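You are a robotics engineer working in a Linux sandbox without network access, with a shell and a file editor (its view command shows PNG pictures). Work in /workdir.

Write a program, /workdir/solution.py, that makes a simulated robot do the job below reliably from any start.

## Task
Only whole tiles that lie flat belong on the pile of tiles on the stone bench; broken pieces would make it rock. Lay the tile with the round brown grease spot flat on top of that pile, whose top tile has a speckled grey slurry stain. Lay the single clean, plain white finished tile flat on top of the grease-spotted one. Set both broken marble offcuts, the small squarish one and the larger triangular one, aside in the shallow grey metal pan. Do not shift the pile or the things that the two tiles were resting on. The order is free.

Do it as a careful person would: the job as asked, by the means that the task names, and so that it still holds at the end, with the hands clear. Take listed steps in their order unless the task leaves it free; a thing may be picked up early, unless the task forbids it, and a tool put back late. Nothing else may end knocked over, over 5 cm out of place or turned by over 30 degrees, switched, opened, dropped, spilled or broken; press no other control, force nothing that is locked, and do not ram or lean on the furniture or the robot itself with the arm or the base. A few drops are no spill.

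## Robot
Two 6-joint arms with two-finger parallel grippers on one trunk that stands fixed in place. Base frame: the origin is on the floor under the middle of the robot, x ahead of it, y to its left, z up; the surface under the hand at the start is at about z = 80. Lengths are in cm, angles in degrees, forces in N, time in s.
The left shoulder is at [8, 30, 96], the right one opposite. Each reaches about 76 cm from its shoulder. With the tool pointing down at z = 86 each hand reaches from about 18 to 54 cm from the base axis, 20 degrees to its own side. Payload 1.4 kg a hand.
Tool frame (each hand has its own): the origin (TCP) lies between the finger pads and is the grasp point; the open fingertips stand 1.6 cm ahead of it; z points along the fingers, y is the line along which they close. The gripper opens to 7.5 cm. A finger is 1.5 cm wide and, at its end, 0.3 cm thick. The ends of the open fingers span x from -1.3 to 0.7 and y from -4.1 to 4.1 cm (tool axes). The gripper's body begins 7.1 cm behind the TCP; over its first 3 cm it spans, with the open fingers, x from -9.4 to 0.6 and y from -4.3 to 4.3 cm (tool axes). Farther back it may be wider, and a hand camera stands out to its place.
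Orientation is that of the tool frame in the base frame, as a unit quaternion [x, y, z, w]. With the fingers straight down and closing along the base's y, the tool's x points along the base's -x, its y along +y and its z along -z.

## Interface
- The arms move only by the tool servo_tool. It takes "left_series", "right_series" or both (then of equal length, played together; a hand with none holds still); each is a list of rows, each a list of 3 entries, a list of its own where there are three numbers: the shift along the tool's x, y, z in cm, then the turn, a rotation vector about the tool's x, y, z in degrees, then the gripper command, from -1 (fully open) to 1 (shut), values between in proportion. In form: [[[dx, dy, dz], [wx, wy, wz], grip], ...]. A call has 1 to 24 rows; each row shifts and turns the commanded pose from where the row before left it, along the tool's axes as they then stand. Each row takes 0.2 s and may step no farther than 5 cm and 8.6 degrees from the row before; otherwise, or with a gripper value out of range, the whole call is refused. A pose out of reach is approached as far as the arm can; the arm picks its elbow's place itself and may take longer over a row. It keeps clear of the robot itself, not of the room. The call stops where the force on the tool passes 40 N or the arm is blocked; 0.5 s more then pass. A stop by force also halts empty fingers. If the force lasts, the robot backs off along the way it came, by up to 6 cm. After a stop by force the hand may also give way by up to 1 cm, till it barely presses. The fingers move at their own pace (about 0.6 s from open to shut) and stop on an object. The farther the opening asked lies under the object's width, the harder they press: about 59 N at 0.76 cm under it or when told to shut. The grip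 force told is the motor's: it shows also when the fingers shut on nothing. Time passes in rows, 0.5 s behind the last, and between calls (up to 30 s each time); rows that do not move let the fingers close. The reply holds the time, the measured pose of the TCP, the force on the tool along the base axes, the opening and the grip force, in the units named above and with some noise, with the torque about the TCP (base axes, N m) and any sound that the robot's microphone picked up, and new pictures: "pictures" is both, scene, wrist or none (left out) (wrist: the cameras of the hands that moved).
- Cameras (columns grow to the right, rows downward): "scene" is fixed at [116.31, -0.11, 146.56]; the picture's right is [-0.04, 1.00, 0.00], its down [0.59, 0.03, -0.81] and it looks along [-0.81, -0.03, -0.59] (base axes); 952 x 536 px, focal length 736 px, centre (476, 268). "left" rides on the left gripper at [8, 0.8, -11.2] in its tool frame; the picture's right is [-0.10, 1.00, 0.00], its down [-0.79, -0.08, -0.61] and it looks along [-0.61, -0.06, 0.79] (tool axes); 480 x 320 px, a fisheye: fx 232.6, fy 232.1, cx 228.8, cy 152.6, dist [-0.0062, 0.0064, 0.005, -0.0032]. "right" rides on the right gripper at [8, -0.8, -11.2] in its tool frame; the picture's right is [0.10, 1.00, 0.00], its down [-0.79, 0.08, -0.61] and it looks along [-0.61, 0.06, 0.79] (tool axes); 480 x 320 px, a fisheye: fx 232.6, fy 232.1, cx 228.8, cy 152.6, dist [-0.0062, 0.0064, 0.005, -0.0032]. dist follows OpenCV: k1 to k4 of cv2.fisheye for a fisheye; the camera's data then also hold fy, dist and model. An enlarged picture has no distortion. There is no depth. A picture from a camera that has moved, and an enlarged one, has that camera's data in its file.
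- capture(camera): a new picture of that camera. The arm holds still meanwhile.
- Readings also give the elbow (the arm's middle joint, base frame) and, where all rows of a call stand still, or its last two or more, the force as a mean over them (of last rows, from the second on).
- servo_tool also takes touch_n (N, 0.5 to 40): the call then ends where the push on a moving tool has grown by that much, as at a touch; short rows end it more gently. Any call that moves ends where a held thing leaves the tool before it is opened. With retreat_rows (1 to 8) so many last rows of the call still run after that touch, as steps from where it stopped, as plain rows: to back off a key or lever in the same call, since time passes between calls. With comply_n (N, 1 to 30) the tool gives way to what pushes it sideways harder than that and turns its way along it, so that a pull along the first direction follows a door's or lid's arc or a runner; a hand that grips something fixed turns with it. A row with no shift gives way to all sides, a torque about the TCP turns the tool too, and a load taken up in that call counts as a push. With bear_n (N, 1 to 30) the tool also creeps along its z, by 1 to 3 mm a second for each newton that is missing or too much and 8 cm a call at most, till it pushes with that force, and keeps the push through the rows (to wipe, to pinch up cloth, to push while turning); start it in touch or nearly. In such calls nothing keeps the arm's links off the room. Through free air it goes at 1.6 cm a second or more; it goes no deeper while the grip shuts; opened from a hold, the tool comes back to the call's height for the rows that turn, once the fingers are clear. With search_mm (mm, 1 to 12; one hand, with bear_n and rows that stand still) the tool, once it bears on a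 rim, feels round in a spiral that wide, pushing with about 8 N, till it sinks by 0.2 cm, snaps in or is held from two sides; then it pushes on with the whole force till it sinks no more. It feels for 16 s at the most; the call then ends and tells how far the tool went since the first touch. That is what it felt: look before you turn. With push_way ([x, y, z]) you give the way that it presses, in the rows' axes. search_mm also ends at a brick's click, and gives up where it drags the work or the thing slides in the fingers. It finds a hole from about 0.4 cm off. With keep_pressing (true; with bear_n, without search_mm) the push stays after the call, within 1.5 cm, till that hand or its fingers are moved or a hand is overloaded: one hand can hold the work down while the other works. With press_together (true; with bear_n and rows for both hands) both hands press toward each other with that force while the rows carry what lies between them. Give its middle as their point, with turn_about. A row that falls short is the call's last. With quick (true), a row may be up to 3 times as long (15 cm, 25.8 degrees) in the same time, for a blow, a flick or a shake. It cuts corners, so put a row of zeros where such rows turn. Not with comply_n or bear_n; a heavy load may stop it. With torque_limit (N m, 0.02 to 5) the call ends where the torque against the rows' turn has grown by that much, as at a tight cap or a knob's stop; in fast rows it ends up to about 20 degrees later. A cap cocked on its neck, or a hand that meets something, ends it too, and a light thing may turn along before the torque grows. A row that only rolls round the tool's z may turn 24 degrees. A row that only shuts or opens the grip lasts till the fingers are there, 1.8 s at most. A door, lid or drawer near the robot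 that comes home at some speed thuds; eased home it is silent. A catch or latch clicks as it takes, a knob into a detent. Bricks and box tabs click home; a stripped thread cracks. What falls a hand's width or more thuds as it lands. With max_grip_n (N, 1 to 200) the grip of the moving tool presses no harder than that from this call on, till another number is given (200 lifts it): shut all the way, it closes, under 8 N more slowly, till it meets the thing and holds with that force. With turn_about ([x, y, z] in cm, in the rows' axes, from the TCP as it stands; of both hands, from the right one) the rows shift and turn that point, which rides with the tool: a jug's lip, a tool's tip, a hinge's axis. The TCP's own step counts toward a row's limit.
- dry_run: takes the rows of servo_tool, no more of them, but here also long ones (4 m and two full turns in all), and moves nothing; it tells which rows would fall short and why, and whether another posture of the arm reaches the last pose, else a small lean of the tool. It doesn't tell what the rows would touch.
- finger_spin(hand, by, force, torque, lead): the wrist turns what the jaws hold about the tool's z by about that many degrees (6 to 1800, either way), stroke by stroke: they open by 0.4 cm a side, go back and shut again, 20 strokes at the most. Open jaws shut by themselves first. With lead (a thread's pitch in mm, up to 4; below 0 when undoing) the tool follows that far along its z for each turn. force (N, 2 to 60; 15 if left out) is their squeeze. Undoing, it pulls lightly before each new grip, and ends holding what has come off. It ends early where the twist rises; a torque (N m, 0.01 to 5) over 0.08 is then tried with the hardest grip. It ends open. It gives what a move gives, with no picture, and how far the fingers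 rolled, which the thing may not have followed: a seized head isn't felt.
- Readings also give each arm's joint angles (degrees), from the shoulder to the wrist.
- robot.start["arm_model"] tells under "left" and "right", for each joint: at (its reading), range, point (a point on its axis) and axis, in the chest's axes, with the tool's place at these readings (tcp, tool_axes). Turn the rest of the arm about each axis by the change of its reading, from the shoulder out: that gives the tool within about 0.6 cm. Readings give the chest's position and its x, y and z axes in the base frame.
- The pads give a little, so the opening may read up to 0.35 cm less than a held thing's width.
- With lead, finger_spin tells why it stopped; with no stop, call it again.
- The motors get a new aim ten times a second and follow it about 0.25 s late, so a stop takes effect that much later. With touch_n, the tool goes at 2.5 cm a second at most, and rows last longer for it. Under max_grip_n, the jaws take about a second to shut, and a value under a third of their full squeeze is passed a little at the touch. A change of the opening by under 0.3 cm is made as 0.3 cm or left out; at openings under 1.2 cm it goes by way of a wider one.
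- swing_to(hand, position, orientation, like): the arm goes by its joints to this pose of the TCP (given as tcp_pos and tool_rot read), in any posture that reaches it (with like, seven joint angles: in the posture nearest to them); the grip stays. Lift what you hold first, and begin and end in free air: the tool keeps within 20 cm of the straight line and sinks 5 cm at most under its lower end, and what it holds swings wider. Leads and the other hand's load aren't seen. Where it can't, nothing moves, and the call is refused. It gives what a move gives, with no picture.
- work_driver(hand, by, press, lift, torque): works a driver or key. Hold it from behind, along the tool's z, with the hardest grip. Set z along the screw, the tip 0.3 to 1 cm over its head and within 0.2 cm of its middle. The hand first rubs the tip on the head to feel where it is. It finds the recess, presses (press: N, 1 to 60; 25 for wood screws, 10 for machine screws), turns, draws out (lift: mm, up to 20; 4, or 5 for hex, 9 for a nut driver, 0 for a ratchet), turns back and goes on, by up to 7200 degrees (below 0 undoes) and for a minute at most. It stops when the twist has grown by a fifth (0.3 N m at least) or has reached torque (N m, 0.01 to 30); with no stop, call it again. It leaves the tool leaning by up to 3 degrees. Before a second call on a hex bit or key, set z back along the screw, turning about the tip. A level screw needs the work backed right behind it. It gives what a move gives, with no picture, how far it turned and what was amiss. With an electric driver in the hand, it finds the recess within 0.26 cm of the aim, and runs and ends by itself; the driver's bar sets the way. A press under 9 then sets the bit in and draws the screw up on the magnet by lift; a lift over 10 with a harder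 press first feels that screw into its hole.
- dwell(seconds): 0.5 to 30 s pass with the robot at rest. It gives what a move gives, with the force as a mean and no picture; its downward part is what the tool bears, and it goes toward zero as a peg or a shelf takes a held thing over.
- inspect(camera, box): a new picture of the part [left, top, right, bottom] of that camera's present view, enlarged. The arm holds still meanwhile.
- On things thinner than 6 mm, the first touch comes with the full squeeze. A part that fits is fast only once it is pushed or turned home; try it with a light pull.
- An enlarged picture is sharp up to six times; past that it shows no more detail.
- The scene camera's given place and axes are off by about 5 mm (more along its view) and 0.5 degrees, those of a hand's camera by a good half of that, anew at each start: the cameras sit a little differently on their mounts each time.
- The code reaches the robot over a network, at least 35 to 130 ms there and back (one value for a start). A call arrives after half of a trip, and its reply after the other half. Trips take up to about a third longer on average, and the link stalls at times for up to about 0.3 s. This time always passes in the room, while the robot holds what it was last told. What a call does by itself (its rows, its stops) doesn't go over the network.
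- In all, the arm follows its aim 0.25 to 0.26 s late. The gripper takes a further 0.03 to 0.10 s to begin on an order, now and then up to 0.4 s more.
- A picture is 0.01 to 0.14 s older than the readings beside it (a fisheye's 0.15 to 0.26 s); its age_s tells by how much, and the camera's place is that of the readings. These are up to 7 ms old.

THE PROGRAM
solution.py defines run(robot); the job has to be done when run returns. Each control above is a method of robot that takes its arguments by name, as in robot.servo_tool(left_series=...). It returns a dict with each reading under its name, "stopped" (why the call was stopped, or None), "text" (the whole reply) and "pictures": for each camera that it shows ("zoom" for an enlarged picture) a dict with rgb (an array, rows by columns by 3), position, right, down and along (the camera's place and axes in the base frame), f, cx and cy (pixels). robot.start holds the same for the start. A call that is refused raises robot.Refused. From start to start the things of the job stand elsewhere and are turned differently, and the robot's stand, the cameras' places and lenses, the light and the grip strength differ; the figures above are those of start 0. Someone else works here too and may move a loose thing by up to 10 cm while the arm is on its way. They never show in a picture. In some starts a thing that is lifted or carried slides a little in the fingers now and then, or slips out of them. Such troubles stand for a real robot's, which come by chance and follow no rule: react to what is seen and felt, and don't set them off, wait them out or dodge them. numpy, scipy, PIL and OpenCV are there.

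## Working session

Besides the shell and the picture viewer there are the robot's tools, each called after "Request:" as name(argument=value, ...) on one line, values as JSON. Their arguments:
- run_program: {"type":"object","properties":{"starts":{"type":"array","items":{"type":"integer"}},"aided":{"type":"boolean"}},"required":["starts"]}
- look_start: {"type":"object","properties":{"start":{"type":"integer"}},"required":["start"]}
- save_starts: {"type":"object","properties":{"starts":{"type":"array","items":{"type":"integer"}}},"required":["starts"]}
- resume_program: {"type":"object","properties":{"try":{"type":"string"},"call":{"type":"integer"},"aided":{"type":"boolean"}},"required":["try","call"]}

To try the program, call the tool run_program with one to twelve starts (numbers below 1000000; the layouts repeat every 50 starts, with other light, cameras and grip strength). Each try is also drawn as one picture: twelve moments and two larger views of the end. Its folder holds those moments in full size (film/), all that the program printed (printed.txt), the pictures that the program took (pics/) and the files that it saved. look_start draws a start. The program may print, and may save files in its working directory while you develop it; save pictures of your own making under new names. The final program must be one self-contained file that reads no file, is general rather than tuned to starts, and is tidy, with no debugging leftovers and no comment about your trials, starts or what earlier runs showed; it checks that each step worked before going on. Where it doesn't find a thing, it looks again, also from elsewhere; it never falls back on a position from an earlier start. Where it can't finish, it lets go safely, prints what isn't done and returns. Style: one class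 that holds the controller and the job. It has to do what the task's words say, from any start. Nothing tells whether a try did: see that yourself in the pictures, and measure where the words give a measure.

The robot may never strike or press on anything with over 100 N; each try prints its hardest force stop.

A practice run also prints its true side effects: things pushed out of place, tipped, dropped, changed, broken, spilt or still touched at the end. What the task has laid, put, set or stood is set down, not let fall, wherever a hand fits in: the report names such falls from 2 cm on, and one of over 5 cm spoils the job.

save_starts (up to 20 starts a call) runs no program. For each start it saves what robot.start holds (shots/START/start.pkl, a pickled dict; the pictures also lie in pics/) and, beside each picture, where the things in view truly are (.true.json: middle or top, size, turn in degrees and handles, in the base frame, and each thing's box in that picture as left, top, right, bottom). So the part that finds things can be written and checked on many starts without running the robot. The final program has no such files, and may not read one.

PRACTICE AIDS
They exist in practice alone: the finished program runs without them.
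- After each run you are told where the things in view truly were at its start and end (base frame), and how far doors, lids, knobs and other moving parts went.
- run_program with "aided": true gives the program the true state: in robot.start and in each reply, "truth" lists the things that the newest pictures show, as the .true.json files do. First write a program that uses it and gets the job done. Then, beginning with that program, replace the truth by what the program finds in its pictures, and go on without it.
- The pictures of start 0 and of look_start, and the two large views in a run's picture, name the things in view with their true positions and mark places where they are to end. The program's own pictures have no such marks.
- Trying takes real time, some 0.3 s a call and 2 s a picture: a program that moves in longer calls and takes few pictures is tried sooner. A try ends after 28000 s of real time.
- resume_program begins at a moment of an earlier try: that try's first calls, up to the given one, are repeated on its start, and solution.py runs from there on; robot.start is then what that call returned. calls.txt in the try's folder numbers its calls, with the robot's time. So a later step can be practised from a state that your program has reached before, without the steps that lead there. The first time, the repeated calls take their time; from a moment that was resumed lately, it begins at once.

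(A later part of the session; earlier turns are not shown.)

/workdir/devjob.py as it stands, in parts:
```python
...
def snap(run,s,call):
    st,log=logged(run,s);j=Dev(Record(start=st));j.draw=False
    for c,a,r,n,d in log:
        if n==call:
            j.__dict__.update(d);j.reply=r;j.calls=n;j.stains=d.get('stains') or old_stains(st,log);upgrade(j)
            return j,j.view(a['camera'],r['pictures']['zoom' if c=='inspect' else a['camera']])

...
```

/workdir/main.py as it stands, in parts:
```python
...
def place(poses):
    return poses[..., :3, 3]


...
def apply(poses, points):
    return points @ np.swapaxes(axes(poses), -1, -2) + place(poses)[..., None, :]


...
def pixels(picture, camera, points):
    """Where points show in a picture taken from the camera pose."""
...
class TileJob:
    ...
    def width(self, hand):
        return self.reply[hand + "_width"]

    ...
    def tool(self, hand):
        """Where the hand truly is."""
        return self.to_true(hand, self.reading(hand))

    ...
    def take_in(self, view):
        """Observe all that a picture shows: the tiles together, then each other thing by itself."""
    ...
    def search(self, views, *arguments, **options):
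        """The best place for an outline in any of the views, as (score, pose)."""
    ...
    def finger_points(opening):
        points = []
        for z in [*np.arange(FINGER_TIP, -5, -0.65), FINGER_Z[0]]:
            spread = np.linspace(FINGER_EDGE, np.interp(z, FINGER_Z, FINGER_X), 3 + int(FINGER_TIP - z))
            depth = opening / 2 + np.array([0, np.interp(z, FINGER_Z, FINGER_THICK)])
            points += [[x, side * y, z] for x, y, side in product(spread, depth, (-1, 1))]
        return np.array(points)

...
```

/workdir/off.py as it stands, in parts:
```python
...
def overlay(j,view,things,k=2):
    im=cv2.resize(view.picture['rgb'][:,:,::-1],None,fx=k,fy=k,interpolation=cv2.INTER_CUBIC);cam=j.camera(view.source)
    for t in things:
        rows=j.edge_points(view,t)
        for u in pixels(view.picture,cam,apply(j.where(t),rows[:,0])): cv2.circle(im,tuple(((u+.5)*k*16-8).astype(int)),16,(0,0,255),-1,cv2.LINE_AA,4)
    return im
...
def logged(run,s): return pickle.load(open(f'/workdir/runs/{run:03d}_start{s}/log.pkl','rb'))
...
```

```bash
cd /workdir && cat > q1.py <<'E'
from devjob import *
import re
def show(run,s,k=0):
    L=open(f'runs/{run:03d}_start{s}/dev.txt').read().split('\n')
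    i=[n for n,l in enumerate(L) if 'did not close on the tri' in l][k]
    print('==',s);print('\n'.join(l[:150] for l in L[i-12:i] if re.search('reach|grip|tria',l)))
    call=[int(l.split()[1]) for l in L[:i] if l.startswith(' obs') and 'tria' in l][-1]
    j,v=snap(run,s,call);t=j.things['triangular offcut'];hand=v.source
    sys.stdout=open('/dev/null','w');j.take_in(v);sys.stdout=sys.__stdout__
    g=np.linalg.inv(t.pose)@j.tool(hand);T=j.T[t.name]
    print('grip in offcut',place(g),'y axis',g[:3,1],'z',g[:3,2],'truth',T['centre'],T['yaw'])
    st,log=logged(run,s);last=T['centre']
    for c,a,r,n,d in log:
        T2=d['T'].get(t.name)
        if n>call and T2['centre']!=last: print('  then',n,T2['centre'],T2['yaw'],T2['tilt']);break
    im=overlay(j,v,[t],2)
    for p in pixels(v.picture,v.camera,apply(j.tool(hand),j.finger_points(j.width(hand))[:24])): cv2.circle(im,tuple(int(x) for x in p*2),1,(0,255,0),-1)
    return im[100:460,200:760]
ims=[show(*map(int,a.split(','))) for a in sys.argv[1:]]
while len(ims)%2: ims.append(0*ims[0])
cv2.imwrite('p1.png',np.vstack([np.hstack(ims[i:i+2]) for i in range(0,len(ims),2)]))
E
timeout 300 python q1.py 44,235 44,238 44,207 41,210
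```

```text
== 235
 reach right call 40 [ 45.02 -36.52  84.02] miss [-0.03 -0.06  0.01 -0.1  -0.2  -0.31] F [-3.0, 0.4, 0.9] w 7.5
 obs 41 r d0.1 tria 0.75 [-0.19 -0.04 -0.07]/-0.2
 reach right call 42 [ 45.05 -36.55  81.98] miss [-0.03 -0.05  0.   -0.05  0.03 -0.26] F [0.5, 0.1, 1.5] w 7.5
 obs 43 r d0.1 tria 0.75 [-0.17 -0.07 -0.09]/-0.2
 reach right call 44 [ 45.07 -36.58  81.96] miss [ 0.05  0.05 -0.03 -0.02 -0.28  0.03] F [-7.2, 0.6, 1.3] w 7.5
 reach right call 45 [ 45.07 -36.58  81.41] miss [ 0.17 -0.06  0.39 -0.19 -0.46 -0.07] F [1.2, 0.0, 4.5] w 7.5
 grip right call 49 4.889999999506061 -> 4.92 0.5 moved [-0.24 -0.15 -0.04 -0.22  0.42  0.14] F [1.6, -0.5, 3.6]
 grip right call 50 0.0 -> 2.28 58.2 moved [-0.02 -0.01  0.    0.04  0.11  0.11] F [-1.4, 0.9, 3.8]
grip in offcut [-0.36  0.89  1.09] y axis [-0.01 -1.   -0.  ] z [ 0.  0. -1.] truth [45.4, -35.6, 80.5] 142.0
  then 58 [43.6, -34.5, 80.5] 118.0 0
== 238
 reach right call 40 [ 43.22 -22.79  84.14] miss [-0.04 -0.07  0.09 -0.11  0.02 -0.04] F [0.1, 0.8, 2.1] w 7.5
 obs 41 r d0.1 tria 1.00 [ 0.8   0.18 -0.01]/-0.5
 reach right call 42 [ 43.24 -22.8   82.12] miss [ 0.03  0.03  0.03 -0.    0.14  0.07] F [-0.8, -0.1, 1.7] w 7.5
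 obs 43 r d0.1 tria 1.00 [ 0.8   0.16 -0.01]/-0.5
 reach right call 45 [ 43.25 -22.81  82.12] miss [-0.07 -0.1  -0.1  -0.18  0.07  0.11] F [-2.8, -0.6, -1.5] w 7.5
 reach right call 46 [ 43.25 -22.81  81.57] miss [ 0.25  0.12  0.37  0.26 -0.69  0.2 ] F [0.6, -0.6, 3.7] w 7.5
 grip right call 50 4.889999999506061 -> 4.91 0.6 moved [-0.21 -0.15 -0.05 -0.45  0.4  -0.07] F [0.5, -1.4, 3.1]
 grip right call 51 0.0 -> 0.0 41.6 moved [ 0.23 -0.   -0.03  0.05 -0.5   0.04] F [-0.7, -1.6, 2.3]
grip in offcut [-0.27  0.88  1.23] y axis [-0. -1. -0.] z [-0.17  0.   -0.99] truth [42.8, -22.2, 80.5] 139.0
  then 59 [29.7, -17.3, 0.5] 69.0 0
== 207
 reach right call 36 [ 38.37 -35.93  91.25] miss [ 0.12  0.06 -0.06 -0.09  0.29 -0.  ] F [1.2, 0.0, -2.2] w 7.5
 obs 37 r d0.1 tria 0.79 [ 0.03 -0.6   0.01]/0.1
 reach right call 39 [ 38.27 -35.92  86.14] miss [ 0.09 -0.05 -0.    0.1  -0.23  0.19] F [-3.0, 1.5, 0.7] w 7.5
 obs 40 r d0.2 tria 0.79 [ 0.1  -0.51 -0.01]/-0.0
 reach right call 43 [ 38.34 -35.82  84.12] miss [ 0.05 -0.06  0.07  0.18 -0.05 -0.16] F [-0.7, 1.2, -2.1] w 7.5
 obs 44 r d0.1 tria 0.79 [ 0.15 -0.46 -0.01]/-0.1
 reach right call 46 [ 38.39 -35.77  82.12] miss [ 0.05  0.06  0.    0.02 -0.13  0.13] F [0.4, -0.6, 2.2] w 7.5
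 obs 47 r d0.2 tria 0.74 [ 0.18 -0.39 -0.01]/-0.1
 reach right call 48 [ 38.42 -35.7   82.12] miss [-0.08 -0.    0.   -0.07  0.17 -0.23] F [-2.7, -1.4, 0.4] w 7.5
 reach right call 49 [ 38.42 -35.7   81.57] miss [ 0.2   0.03  0.24 -0.17 -0.52  0.34] F [-1.2, 1.1, 3.7] w 7.5
 grip right call 53 4.889999999506061 -> 4.88 0.4 moved [-0.19  0.08 -0.03  0.27  0.25 -0.08] F [0.2, 0.0, 4.8]
 grip right call 54 0.0 -> 3.83 49.8 moved [ 0.04 -0.01  0.04 -0.05  0.12 -0.15] F [0.6, -0.3, 3.6]
grip in offcut [-0.94  0.75  1.04] y axis [-0.  1.  0.] z [ 0.18  0.   -0.98] truth [39.4, -35.2, 80.5] 50.0
  then 62 [38.6, -35.5, 80.5] 68.0 0
== 210
 reach right call 41 [ 49.29 -30.01  84.  ] miss [ 0.01 -0.02  0.07 -0.09 -0.48 -0.07] F [0.0, -1.0, 1.6] w 7.49
 obs 42 r d0.1 tria 0.70 [-0.36 -1.4  -0.12]/-0.6
 reach right call 43 [ 49.32 -29.98  81.97] miss [-0.01  0.11 -0.01 -0.01  0.05 -0.07] F [-0.3, -2.0, 1.3] w 7.49
 obs 44 r d0.0 tria 0.36 [-0.35 -1.39 -0.13]/-0.6
 reach right call 45 [ 49.33 -29.97  81.96] miss [-0.   -0.07 -0.02 -0.02  0.05 -0.05] F [-4.6, 0.9, 2.2] w 7.49
 reach right call 46 [ 49.33 -29.97  81.41] miss [ 0.11  0.1   0.14 -0.05 -0.08  0.07] F [0.6, -1.4, 1.8] w 7.49
 grip right call 50 4.889999999506061 -> 4.9 0.1 moved [-0.1  -0.03 -0.17 -0.24  0.23 -0.08] F [-1.2, -0.8, 2.2]
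 grip right call 51 0.0 -> 0.0 42.9 moved [-0.09  0.1  -0.04  0.59  0.28  0.32] F [-1.8, -0.1, 1.7]
grip in offcut [-1.26  0.95  1.04] y axis [ 0.  1. -0.] z [ 0.6 -0.  -0.8] truth [51.1, -29.1, 80.5] 13.0
  then 59 [56.7, -27.6, 80.5] -15.0 0
```

View /workdir/p1.png

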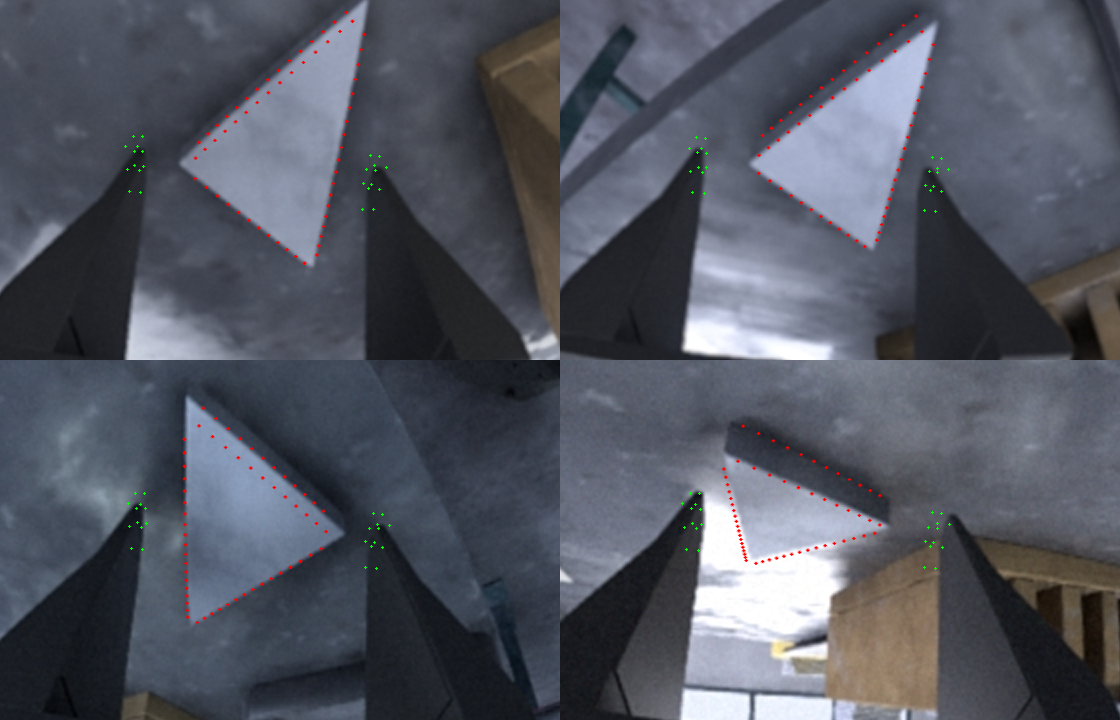

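```bash
cd /workdir && cat > q2.py <<'E'
from devjob import *
for run,s,calls in((44,235,(37,39,41,43)),(44,207,(37,40,44,47)),(44,238,(37,41,43))):
    st,log=logged(run,s);T=log[12][4]['T']['triangular offcut'];print(s,T)
    print('\n'.join(l[:140] for l in open(f'runs/{run:03d}_start{s}/dev.txt').read().split('\n')[:70] if 'tria' in l and ('obs' in l or 'FIND' in l)))
    for c,a,r,n,d in log:
        if n==43 or n==47:
            t=d['things']['triangular offcut'];print(n,t.outline.ravel(),np.sqrt(np.diag(d['doubt'])[t.slot]),'mount',d['state'][d['arms']['right'].mount_slot],'arm',d['state'][d['arms']['right'].slot])
E
timeout 200 python q2.py; cat src/10_kin.py | sed -n 1,142p
```

```text
235 {'name': 'marble offcut', 'centre': [45.4, -35.6, 80.5], 'size': [9.9, 4.9, 1.0], 'yaw': 142.0, 'tilt': 0, 'foot_top_z': [80.0, 81.0]}

43 [-4.68 -1.63  5.22 -1.63 -0.54  3.26] [0.37 0.32 0.09 0.05 0.05 0.49] mount [ 0.14  0.02 -0.04  0.01 -0.05  0.14] arm [-0.45 -0.45  0.83  0.74 -0.32  3.77  0.06  0.06  0.38  0.7   0.5  -0.47 -0.32  0.16 -0.31 -0.68 -0.1   0.05  0.01 -0.02 -0.02  0.1   0.04 -0.11 -0.01  0.07]
207 {'name': 'marble offcut', 'centre': [39.4, -35.2, 80.5], 'size': [9.9, 4.9, 1.0], 'yaw': 50.0, 'tilt': 0, 'foot_top_z': [80.0, 81.0]}

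47 [-4.68 -1.63  5.22 -1.63 -0.54  3.26] [0.45 0.39 0.1  0.05 0.05 0.54] mount [ 0.06 -0.1  -0.07  0.11 -0.04  0.07] arm [-0.12 -0.24  1.21  0.94 -0.34  0.81  0.01  0.1   0.35  0.7   0.5   0.48 -0.05  0.55 -0.42 -0.04 -0.03  0.03 -0.03 -0.03 -0.06 -0.06  0.03  0.06 -0.07  0.03]
238 {'name': 'marble offcut', 'centre': [42.8, -22.2, 80.5], 'size': [9.9, 4.9, 1.0], 'yaw': 139.0, 'tilt': 0, 'foot_top_z': [80.0, 81.0]}

43 [-4.68 -1.63  5.22 -1.63 -0.54  3.26] [0.35 0.32 0.09 0.05 0.05 0.49] mount [ 0.26 -0.09 -0.08  0.14 -0.03  0.07] arm [ 0.01 -0.57 -0.62 -1.32 -1.56  1.37  0.08 -0.02  0.49  0.75  0.5  -0.83 -0.36 -0.14 -0.26 -0.43  0.    0.1  -0.03 -0.04 -0.05  0.    0.03  0.01  0.12  0.02]
    # -------------------------------------------------------------- kinematics

    def describe_arm(self, hand):
        """An arm's geometry and its camera's mount, with room in the filter for their errors."""
        start = self.robot.start
        model = start["arm_model"][hand]
        chest = pose(start["chest position"], np.transpose(start["chest axes"]))
        arm = Record(
            at=np.array(model["at"])[JOINTS],
            limits=np.array(model["range"])[JOINTS],
            points=apply(chest, np.array(model["point"])[JOINTS]),
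            axes=unit(np.array(model["axis"])[JOINTS] @ axes(chest).T),
            tool=chest @ pose(model["tcp"], Rotation.from_matrix(
                np.transpose(model["tool_axes"])).as_matrix()),
            slot=self.new_slot(ARM_DOUBT + DRIFT_DOUBT),
            mount_slot=self.new_slot(MOUNT_DOUBT),
            opening=OPEN, load=None, borne=0.0, lead=np.zeros(6), seen_at=self.reading(hand))
        self.state[arm.slot[6:11]] = ARM_GIVE
        reach = np.linalg.lstsq(np.c_[arm.axes[4], -arm.axes[5]],
                                arm.points[5] - arm.points[4], rcond=None)[0]
        wrist = arm.points[4] + reach[0] * arm.axes[4]
        arm.wrist = (wrist - place(arm.tool)) @ axes(arm.tool)
        arm.links = norm(np.diff([*arm.points[1:4], wrist], axis=0))
        pointing = arm.tool[:3, 2]
        arm.signs = np.sign([arm.axes[0, 2], 1, 1, 1,
                             arm.axes[4] @ np.cross(pointing, arm.axes[1]),
                             arm.axes[5] @ pointing])
        arm.zero = arm.at - arm.signs * self.link_angles(arm, arm.tool)
        arm.mount = np.linalg.inv(self.reading(hand)) @ self.stated_camera(start["pictures"][hand])
        return arm

    @staticmethod
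    def link_angles(arm, tools):
        """Closed-form angles between the links; not a number where out of reach."""
        wrist = place(tools) + axes(tools) @ arm.wrist - arm.points[0]
        swing = np.arctan2(wrist[..., 1], wrist[..., 0])
        ahead = np.stack([np.cos(swing), np.sin(swing), 0 * swing], -1)
        side = np.cross(UP, ahead)
        along_side = np.einsum("...i,...ij->...j", side, axes(tools))
        pitch = np.arctan2((tools[..., :3, 2] * ahead).sum(-1), tools[..., 2, 2])
        pitch = (pitch + np.pi / 2) % (2 * np.pi) - np.pi / 2
        upper, fore, last = arm.links
        shoulder = arm.points[1] - arm.points[0]
        out = norm(wrist[..., :2]) - norm(shoulder[:2]) - last * np.sin(pitch)
        high = wrist[..., 2] - shoulder[2] - last * np.cos(pitch)
        cosine = (out ** 2 + high ** 2 - upper ** 2 - fore ** 2) / (2 * upper * fore)
        elbow = np.arccos(np.where(np.abs(cosine) < 1, cosine, np.nan))
        lift = np.arctan2(out, high) - np.arctan2(fore * np.sin(elbow), upper + fore * np.cos(elbow))
        return np.degrees(np.stack([
            swing, lift, elbow, pitch - lift - elbow,
            np.arcsin(np.clip(along_side[..., 2], -1, 1)),
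            np.arctan2(along_side[..., 0], along_side[..., 1])], -1))

    def joints_for(self, hand, tools):
        arm = self.arms[hand]
        return arm.zero + arm.signs * self.link_angles(arm, tools)

    def forward(self, hand, joints):
        """Tool poses, and the joints' points and axes, at these joint angles."""
        arm = self.arms[hand]
        moved, points, directions = pose(np.zeros(joints.shape[:-1] + (3,))), [], []
        for i, (point, axis) in enumerate(zip(arm.points, arm.axes)):
            points.append(axes(moved) @ point + place(moved))
            directions.append(axes(moved) @ axis)
            rotation = turn(axis * (joints[..., i:i + 1] - arm.at[i]))
            moved = moved @ pose(point - rotation @ point, rotation)
        return moved @ arm.tool, np.stack(points, -2), np.stack(directions, -2)

    def leeway(self, hand, tools, tiles=None):
        """Degrees that the joints have to spare when the hand is truly at these poses, also
        while they bear tiles at the given poses."""
        low, high = self.arms[hand].limits.T + [[0, 0, 28, 0, 12, 0], [0, 0, 0, 0, -12, 0]]
        readings = self.to_reading(hand, tools)
        aims = [self.joints_for(hand, readings)]
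        if tiles is not None:
            aims.append(aims[0] - SOFTNESS * self.strains(hand, readings, (TILE_MASS, place(tiles)))[2])
        return np.nan_to_num(np.minimum(aims - low, high - aims).min((0, -1)), nan=-90)

    def stretch(self, hand, tools):
        """A cost for reaching far out, where the joints' friction and give tell most."""
        return 0.07 * np.maximum(norm((place(tools) - self.arms[hand].points[0])[..., :2]) - 52, 0) ** 2

    # -------------------------------------------------------------- readings and their errors

    def reading(self, hand):
        rotation = Rotation.from_quat(self.reply[hand + "_tool_rot"]).as_matrix()
        return pose(self.reply[hand + "_tcp_pos"], rotation)

    def width(self, hand):
        return self.reply[hand + "_width"]

    def strains(self, hand, tools, burden=None):
        """How a degree at each joint nudges the tool, and the joints' torques in N m from the
        arm's own weight and from its load or a supposed burden (mass, centre)."""
        arm = self.arms[hand]
        joints = self.joints_for(hand, tools)
        _, points, directions = self.forward(hand, np.where(np.isnan(joints), arm.at, joints))
        swings = np.radians(np.cross(directions, place(tools)[..., None, :] - points))

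        def torques(link, mass, centre):
            moments = np.cross(centre[..., None, :] - points, -0.0981 * mass * UP)
            return (moments * directions).sum(-1) * (np.arange(6) <= link)

        own = (torques(1, 1.5, points[..., 1:3, :].mean(-2)) + torques(2, 1.0, points[..., 2:4, :].mean(-2))
               + torques(3, 0.9, place(tools @ pose(arm.wrist)))
               + torques(5, 0.7, place(tools @ pose([-4.4, 0, -8.5]))))
        if burden is None and arm.load:
            burden = arm.borne * arm.load.mass, place(tools @ arm.load.pose)
        load = torques(5, *burden) if burden else 0 * own
        return np.concatenate([swings, directions], -1), own, load

    def error_basis(self, hand, tools):
        """How each of an arm's error terms nudges the tool: joint offsets, give under weight,
        the place of the arm's foot, the place of the TCP and a slow drift."""
        swings, own, load = self.strains(hand, tools)
        eye = np.broadcast_to(np.eye(3), axes(tools).shape)
        shifts, turns = np.concatenate([eye, 0 * eye], -1), np.concatenate([0 * eye, eye], -1)
        span = place(tools)[..., None, :] - self.arms[hand].points[0]
        foot = np.concatenate([np.radians(np.cross(eye, span)), eye], -1)
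        tip = np.concatenate([np.swapaxes(axes(tools), -1, -2), 0 * eye], -1)
        give = (swings * (own + load)[..., None])[..., 1:, :]
        return np.swapaxes(np.concatenate([swings, give, shifts, foot, tip, shifts, turns], -2), -1, -2)

    def to_command(self, hand, tools, leads=0):
        """Where to aim so that the soft joints bring a loaded hand to these readings, with the
        joints' aims running ahead by the leads."""
        swings, _, load = self.strains(hand, tools)
        return nudged(tools, (swings * (leads - load * SOFTNESS)[..., None]).sum(-2))

    def to_true(self, hand, tools):
        return nudged(tools, self.error_basis(hand, tools) @ self.state[self.arms[hand].slot])

    def to_reading(self, hand, tools, rounds=1):
        guess = tools
        for _ in range(rounds):
            guess = nudged(tools, -self.error_basis(hand, guess) @ self.state[self.arms[hand].slot])
        return guess

    def tool(self, hand):
        """Where the hand truly is."""
        return self.to_true(hand, self.reading(hand))
```

```bash
cd /workdir && timeout 200 python - <<'E'
from devjob import *
st,log=logged(44,236);last=None
for c,a,r,n,d in log:
    p=[(d['T'].get(k,{}).get('centre'),d['T'].get(k,{}).get('yaw'),d['T'].get(k,{}).get('tilt')) for k in('pan','triangular offcut')]
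    if p!=last: print(n,p);last=p
E
grep -E "^##|FIND|Setb|STOP" runs/044_start236/dev.txt | cut -c1-110 | grep -v -E "_tile|tile'" | head -48
```

```text
7 [([42.0, -4.0, 81.1], 180.0, 0), ([39.7, -23.9, 80.5], 160.0, 0)]
57 [([42.0, -4.0, 81.1], 180.0, 0), ([39.9, -23.8, 84.5], 160.0, 0)]
64 [([42.0, -4.0, 81.1], 180.0, 0), ([40.8, -16.1, 80.5], 171.0, 0)]
292 [([42.0, -4.0, 81.1], 180.0, 0), ([39.6, -15.4, 80.5], 174.0, 0)]
409 [([41.5, -4.3, 84.8], -177.0, 0), ([39.4, -15.4, 84.3], -177.0, 1)]
412 [([36.0, 0.8, 85.3], -129.0, 1), ([42.8, -8.2, 84.9], -129.0, 1)]
416 [([35.9, 0.8, 85.3], -129.0, 1), ([42.8, -8.2, 84.9], -129.0, 1)]
422 [([35.9, 0.8, 85.3], -129.0, 1), ([42.8, -8.1, 84.9], -129.0, 1)]
425 [([35.9, 0.8, 85.3], -129.0, 1), ([42.7, -8.1, 84.9], -129.0, 1)]
430 [([36.1, 1.0, 85.1], -129.0, 0), ([43.0, -7.9, 84.6], -129.0, 1)]
433 [([36.0, 0.9, 85.3], -129.0, 1), ([42.9, -8.0, 84.9], -129.0, 1)]
463 [([43.4, -10.3, 81.1], 175.0, 0), ([39.9, -21.0, 80.5], 175.0, 0)]
540 [([43.1, -10.3, 84.7], 177.0, 1), ([39.7, -21.1, 84.3], 177.0, 2)]
543 [([36.6, -5.7, 84.6], -130.0, 16), ([43.1, -15.0, 85.1], -130.0, 16)]
547 [([36.5, -5.7, 84.6], -130.0, 16), ([43.1, -15.0, 85.1], -130.0, 16)]
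550 [([36.5, -5.7, 84.5], -130.0, 16), ([43.1, -15.0, 85.1], -130.0, 16)]
553 [([36.5, -5.7, 84.5], -130.0, 16), ([43.0, -14.9, 85.0], -130.0, 16)]
556 [([36.4, -5.7, 84.5], -130.0, 16), ([43.0, -14.9, 85.0], -130.0, 16)]
576 [([43.0, -15.8, 81.1], -179.0, 0), ([40.3, -26.8, 80.5], -179.0, 0)]
FIND pan 32 9 True [-1.   -0.25  0.  ]/0.0
FIND triangular offcut 32 9 True [0.3 1.1 0. ]/2.0
FIND small offcut 32 9 True [-0.4  0.5  0. ]/-1.0
## bring 34 t=27 ['triangular offcut']
## take_offcut 34 t=27 ['triangular offcut']
   STOPPED 58 stopped in row 7 (right hand): the held thing left the tool; the commanded pose is now the measu
Setback: the right hand was stopped: stopped in row 7 (right hand): the held thing left the tool; the commande
## review 59 t=80 []
FIND pan 86 9 True [-0.75  0.25  0.  ]/0.0
FIND triangular offcut 86 9 True [-0.   0.9  0. ]/3.0
## bring 86 t=108 ['small offcut']
## take_offcut 86 t=108 ['small offcut']
FIND confirm pan 112 True [-0.55  0.25  0.  ]/0.0
## set_offcut_down 112 t=144 ['small offcut']
## bring 263 t=316 ['triangular offcut']
## rake_offcut 263 t=316 ['triangular offcut']
FIND triangular offcut 292 1 True [0.4 1.  0. ]/0.0
## take_offcut 292 t=351 ['triangular offcut']
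Setback: no way to take the triangular offcut to the pan
## review 293 t=353 []
FIND pan 320 9 True [-0.5   0.25  0.  ]/0.0
## bring 320 t=380 ['triangular offcut']
## rake_offcut 320 t=380 ['triangular offcut']
Setback: the triangular offcut is not where it was
## review 325 t=398 []
FIND pan 352 9 True [-0.5   0.25  0.  ]/0.0
## bring 352 t=424 ['triangular offcut']
## rake_offcut 352 t=424 ['triangular offcut']
Setback: the triangular offcut is not where it was
## review 357 t=442 []
FIND pan 384 9 True [-0.5  0.   0. ]/0.0
## bring 384 t=470 ['triangular offcut']
## take_offcut 384 t=470 ['triangular offcut']
FIND confirm pan 413 False [ 5.5 -4.8 -4.2]/-51.0 tilt 0.0/1
FIND pan 426 5 False False
Setback: the pan is not where it was
## bring 427 t=519 ['triangular offcut']
FIND confirm pan 434 False [ 5.5 -4.9 -4.2]/-51.0 tilt 0.0/1
FIND pan 444 4 False False
Setback: the pan is not where it was
## put_back 445 t=533 ['triangular offcut']
## set_offcut_down 445 t=533 ['triangular offcut']
## review 458 t=548 []
FIND pan 485 9 True [-0.4   0.55  0.  ]/-1.0
FIND small offcut 485 9 True [-0.3  0.2 -0.4]/0.0
## bring 485 t=575 ['triangular offcut']
## rake_offcut 485 t=575 ['triangular offcut']
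Setback: the triangular offcut is not where it was
```

```bash
cd /workdir; ls | head -100; wc -l src/*.py; cat build.sh
```

```text
__pycache__
build.sh
ctl.py
dev.py
devjob.py
devsol.py
dropdev.py
drops.py
e1.py
e10.py
e2.py
e3.py
e4.py
e5.py
e6.py
e7.py
e8.py
e9.py
ed.py
fallback1.py
fallback2.py
fallback3.py
grid.py
kin.py
lg.sh
m1.py
m2.py
m3.py
main.py
mont.py
off.py
p1.png
p1.py
p2.py
p3.py
p4.py
p5.py
p6.py
p7.py
p8.py
pics
q1.py
q2.py
r1.py
r10.py
r11.py
r2.py
r3.py
r4.py
r5.py
r6.py
r7.py
r8.py
r9.py
rs.sh
runs
shots
slips.py
sm.sh
solution.py
src
src_bak1
src_bak2
src_bak3
src_bak4
src_bak5
src_bak6
src_bak7
src_bak8
start0
summ.py
t0.txt
t1.py
t1.txt
t10.py
t11.py
t12.py
t13.py
t14.py
t15.py
t16.py
t17.py
t18.py
t19.py
t2.py
t20.py
t21.py
t22.py
t23.py
t24.py
t25.py
t26.py
t27.py
t28.py
t29.py
t3.py
t30.py
t31.py
t32.py
t33.py
   263 src/00_head.py
   142 src/10_kin.py
   294 src/20_est.py
   341 src/30_find.py
    79 src/40_space.py
   200 src/50_move.py
   262 src/60_tiles.py
   260 src/70_offcuts.py
    93 src/80_job.py
  1934 total
#!/bin/bash
cat /workdir/src/*.py > /workdir/main.py
```

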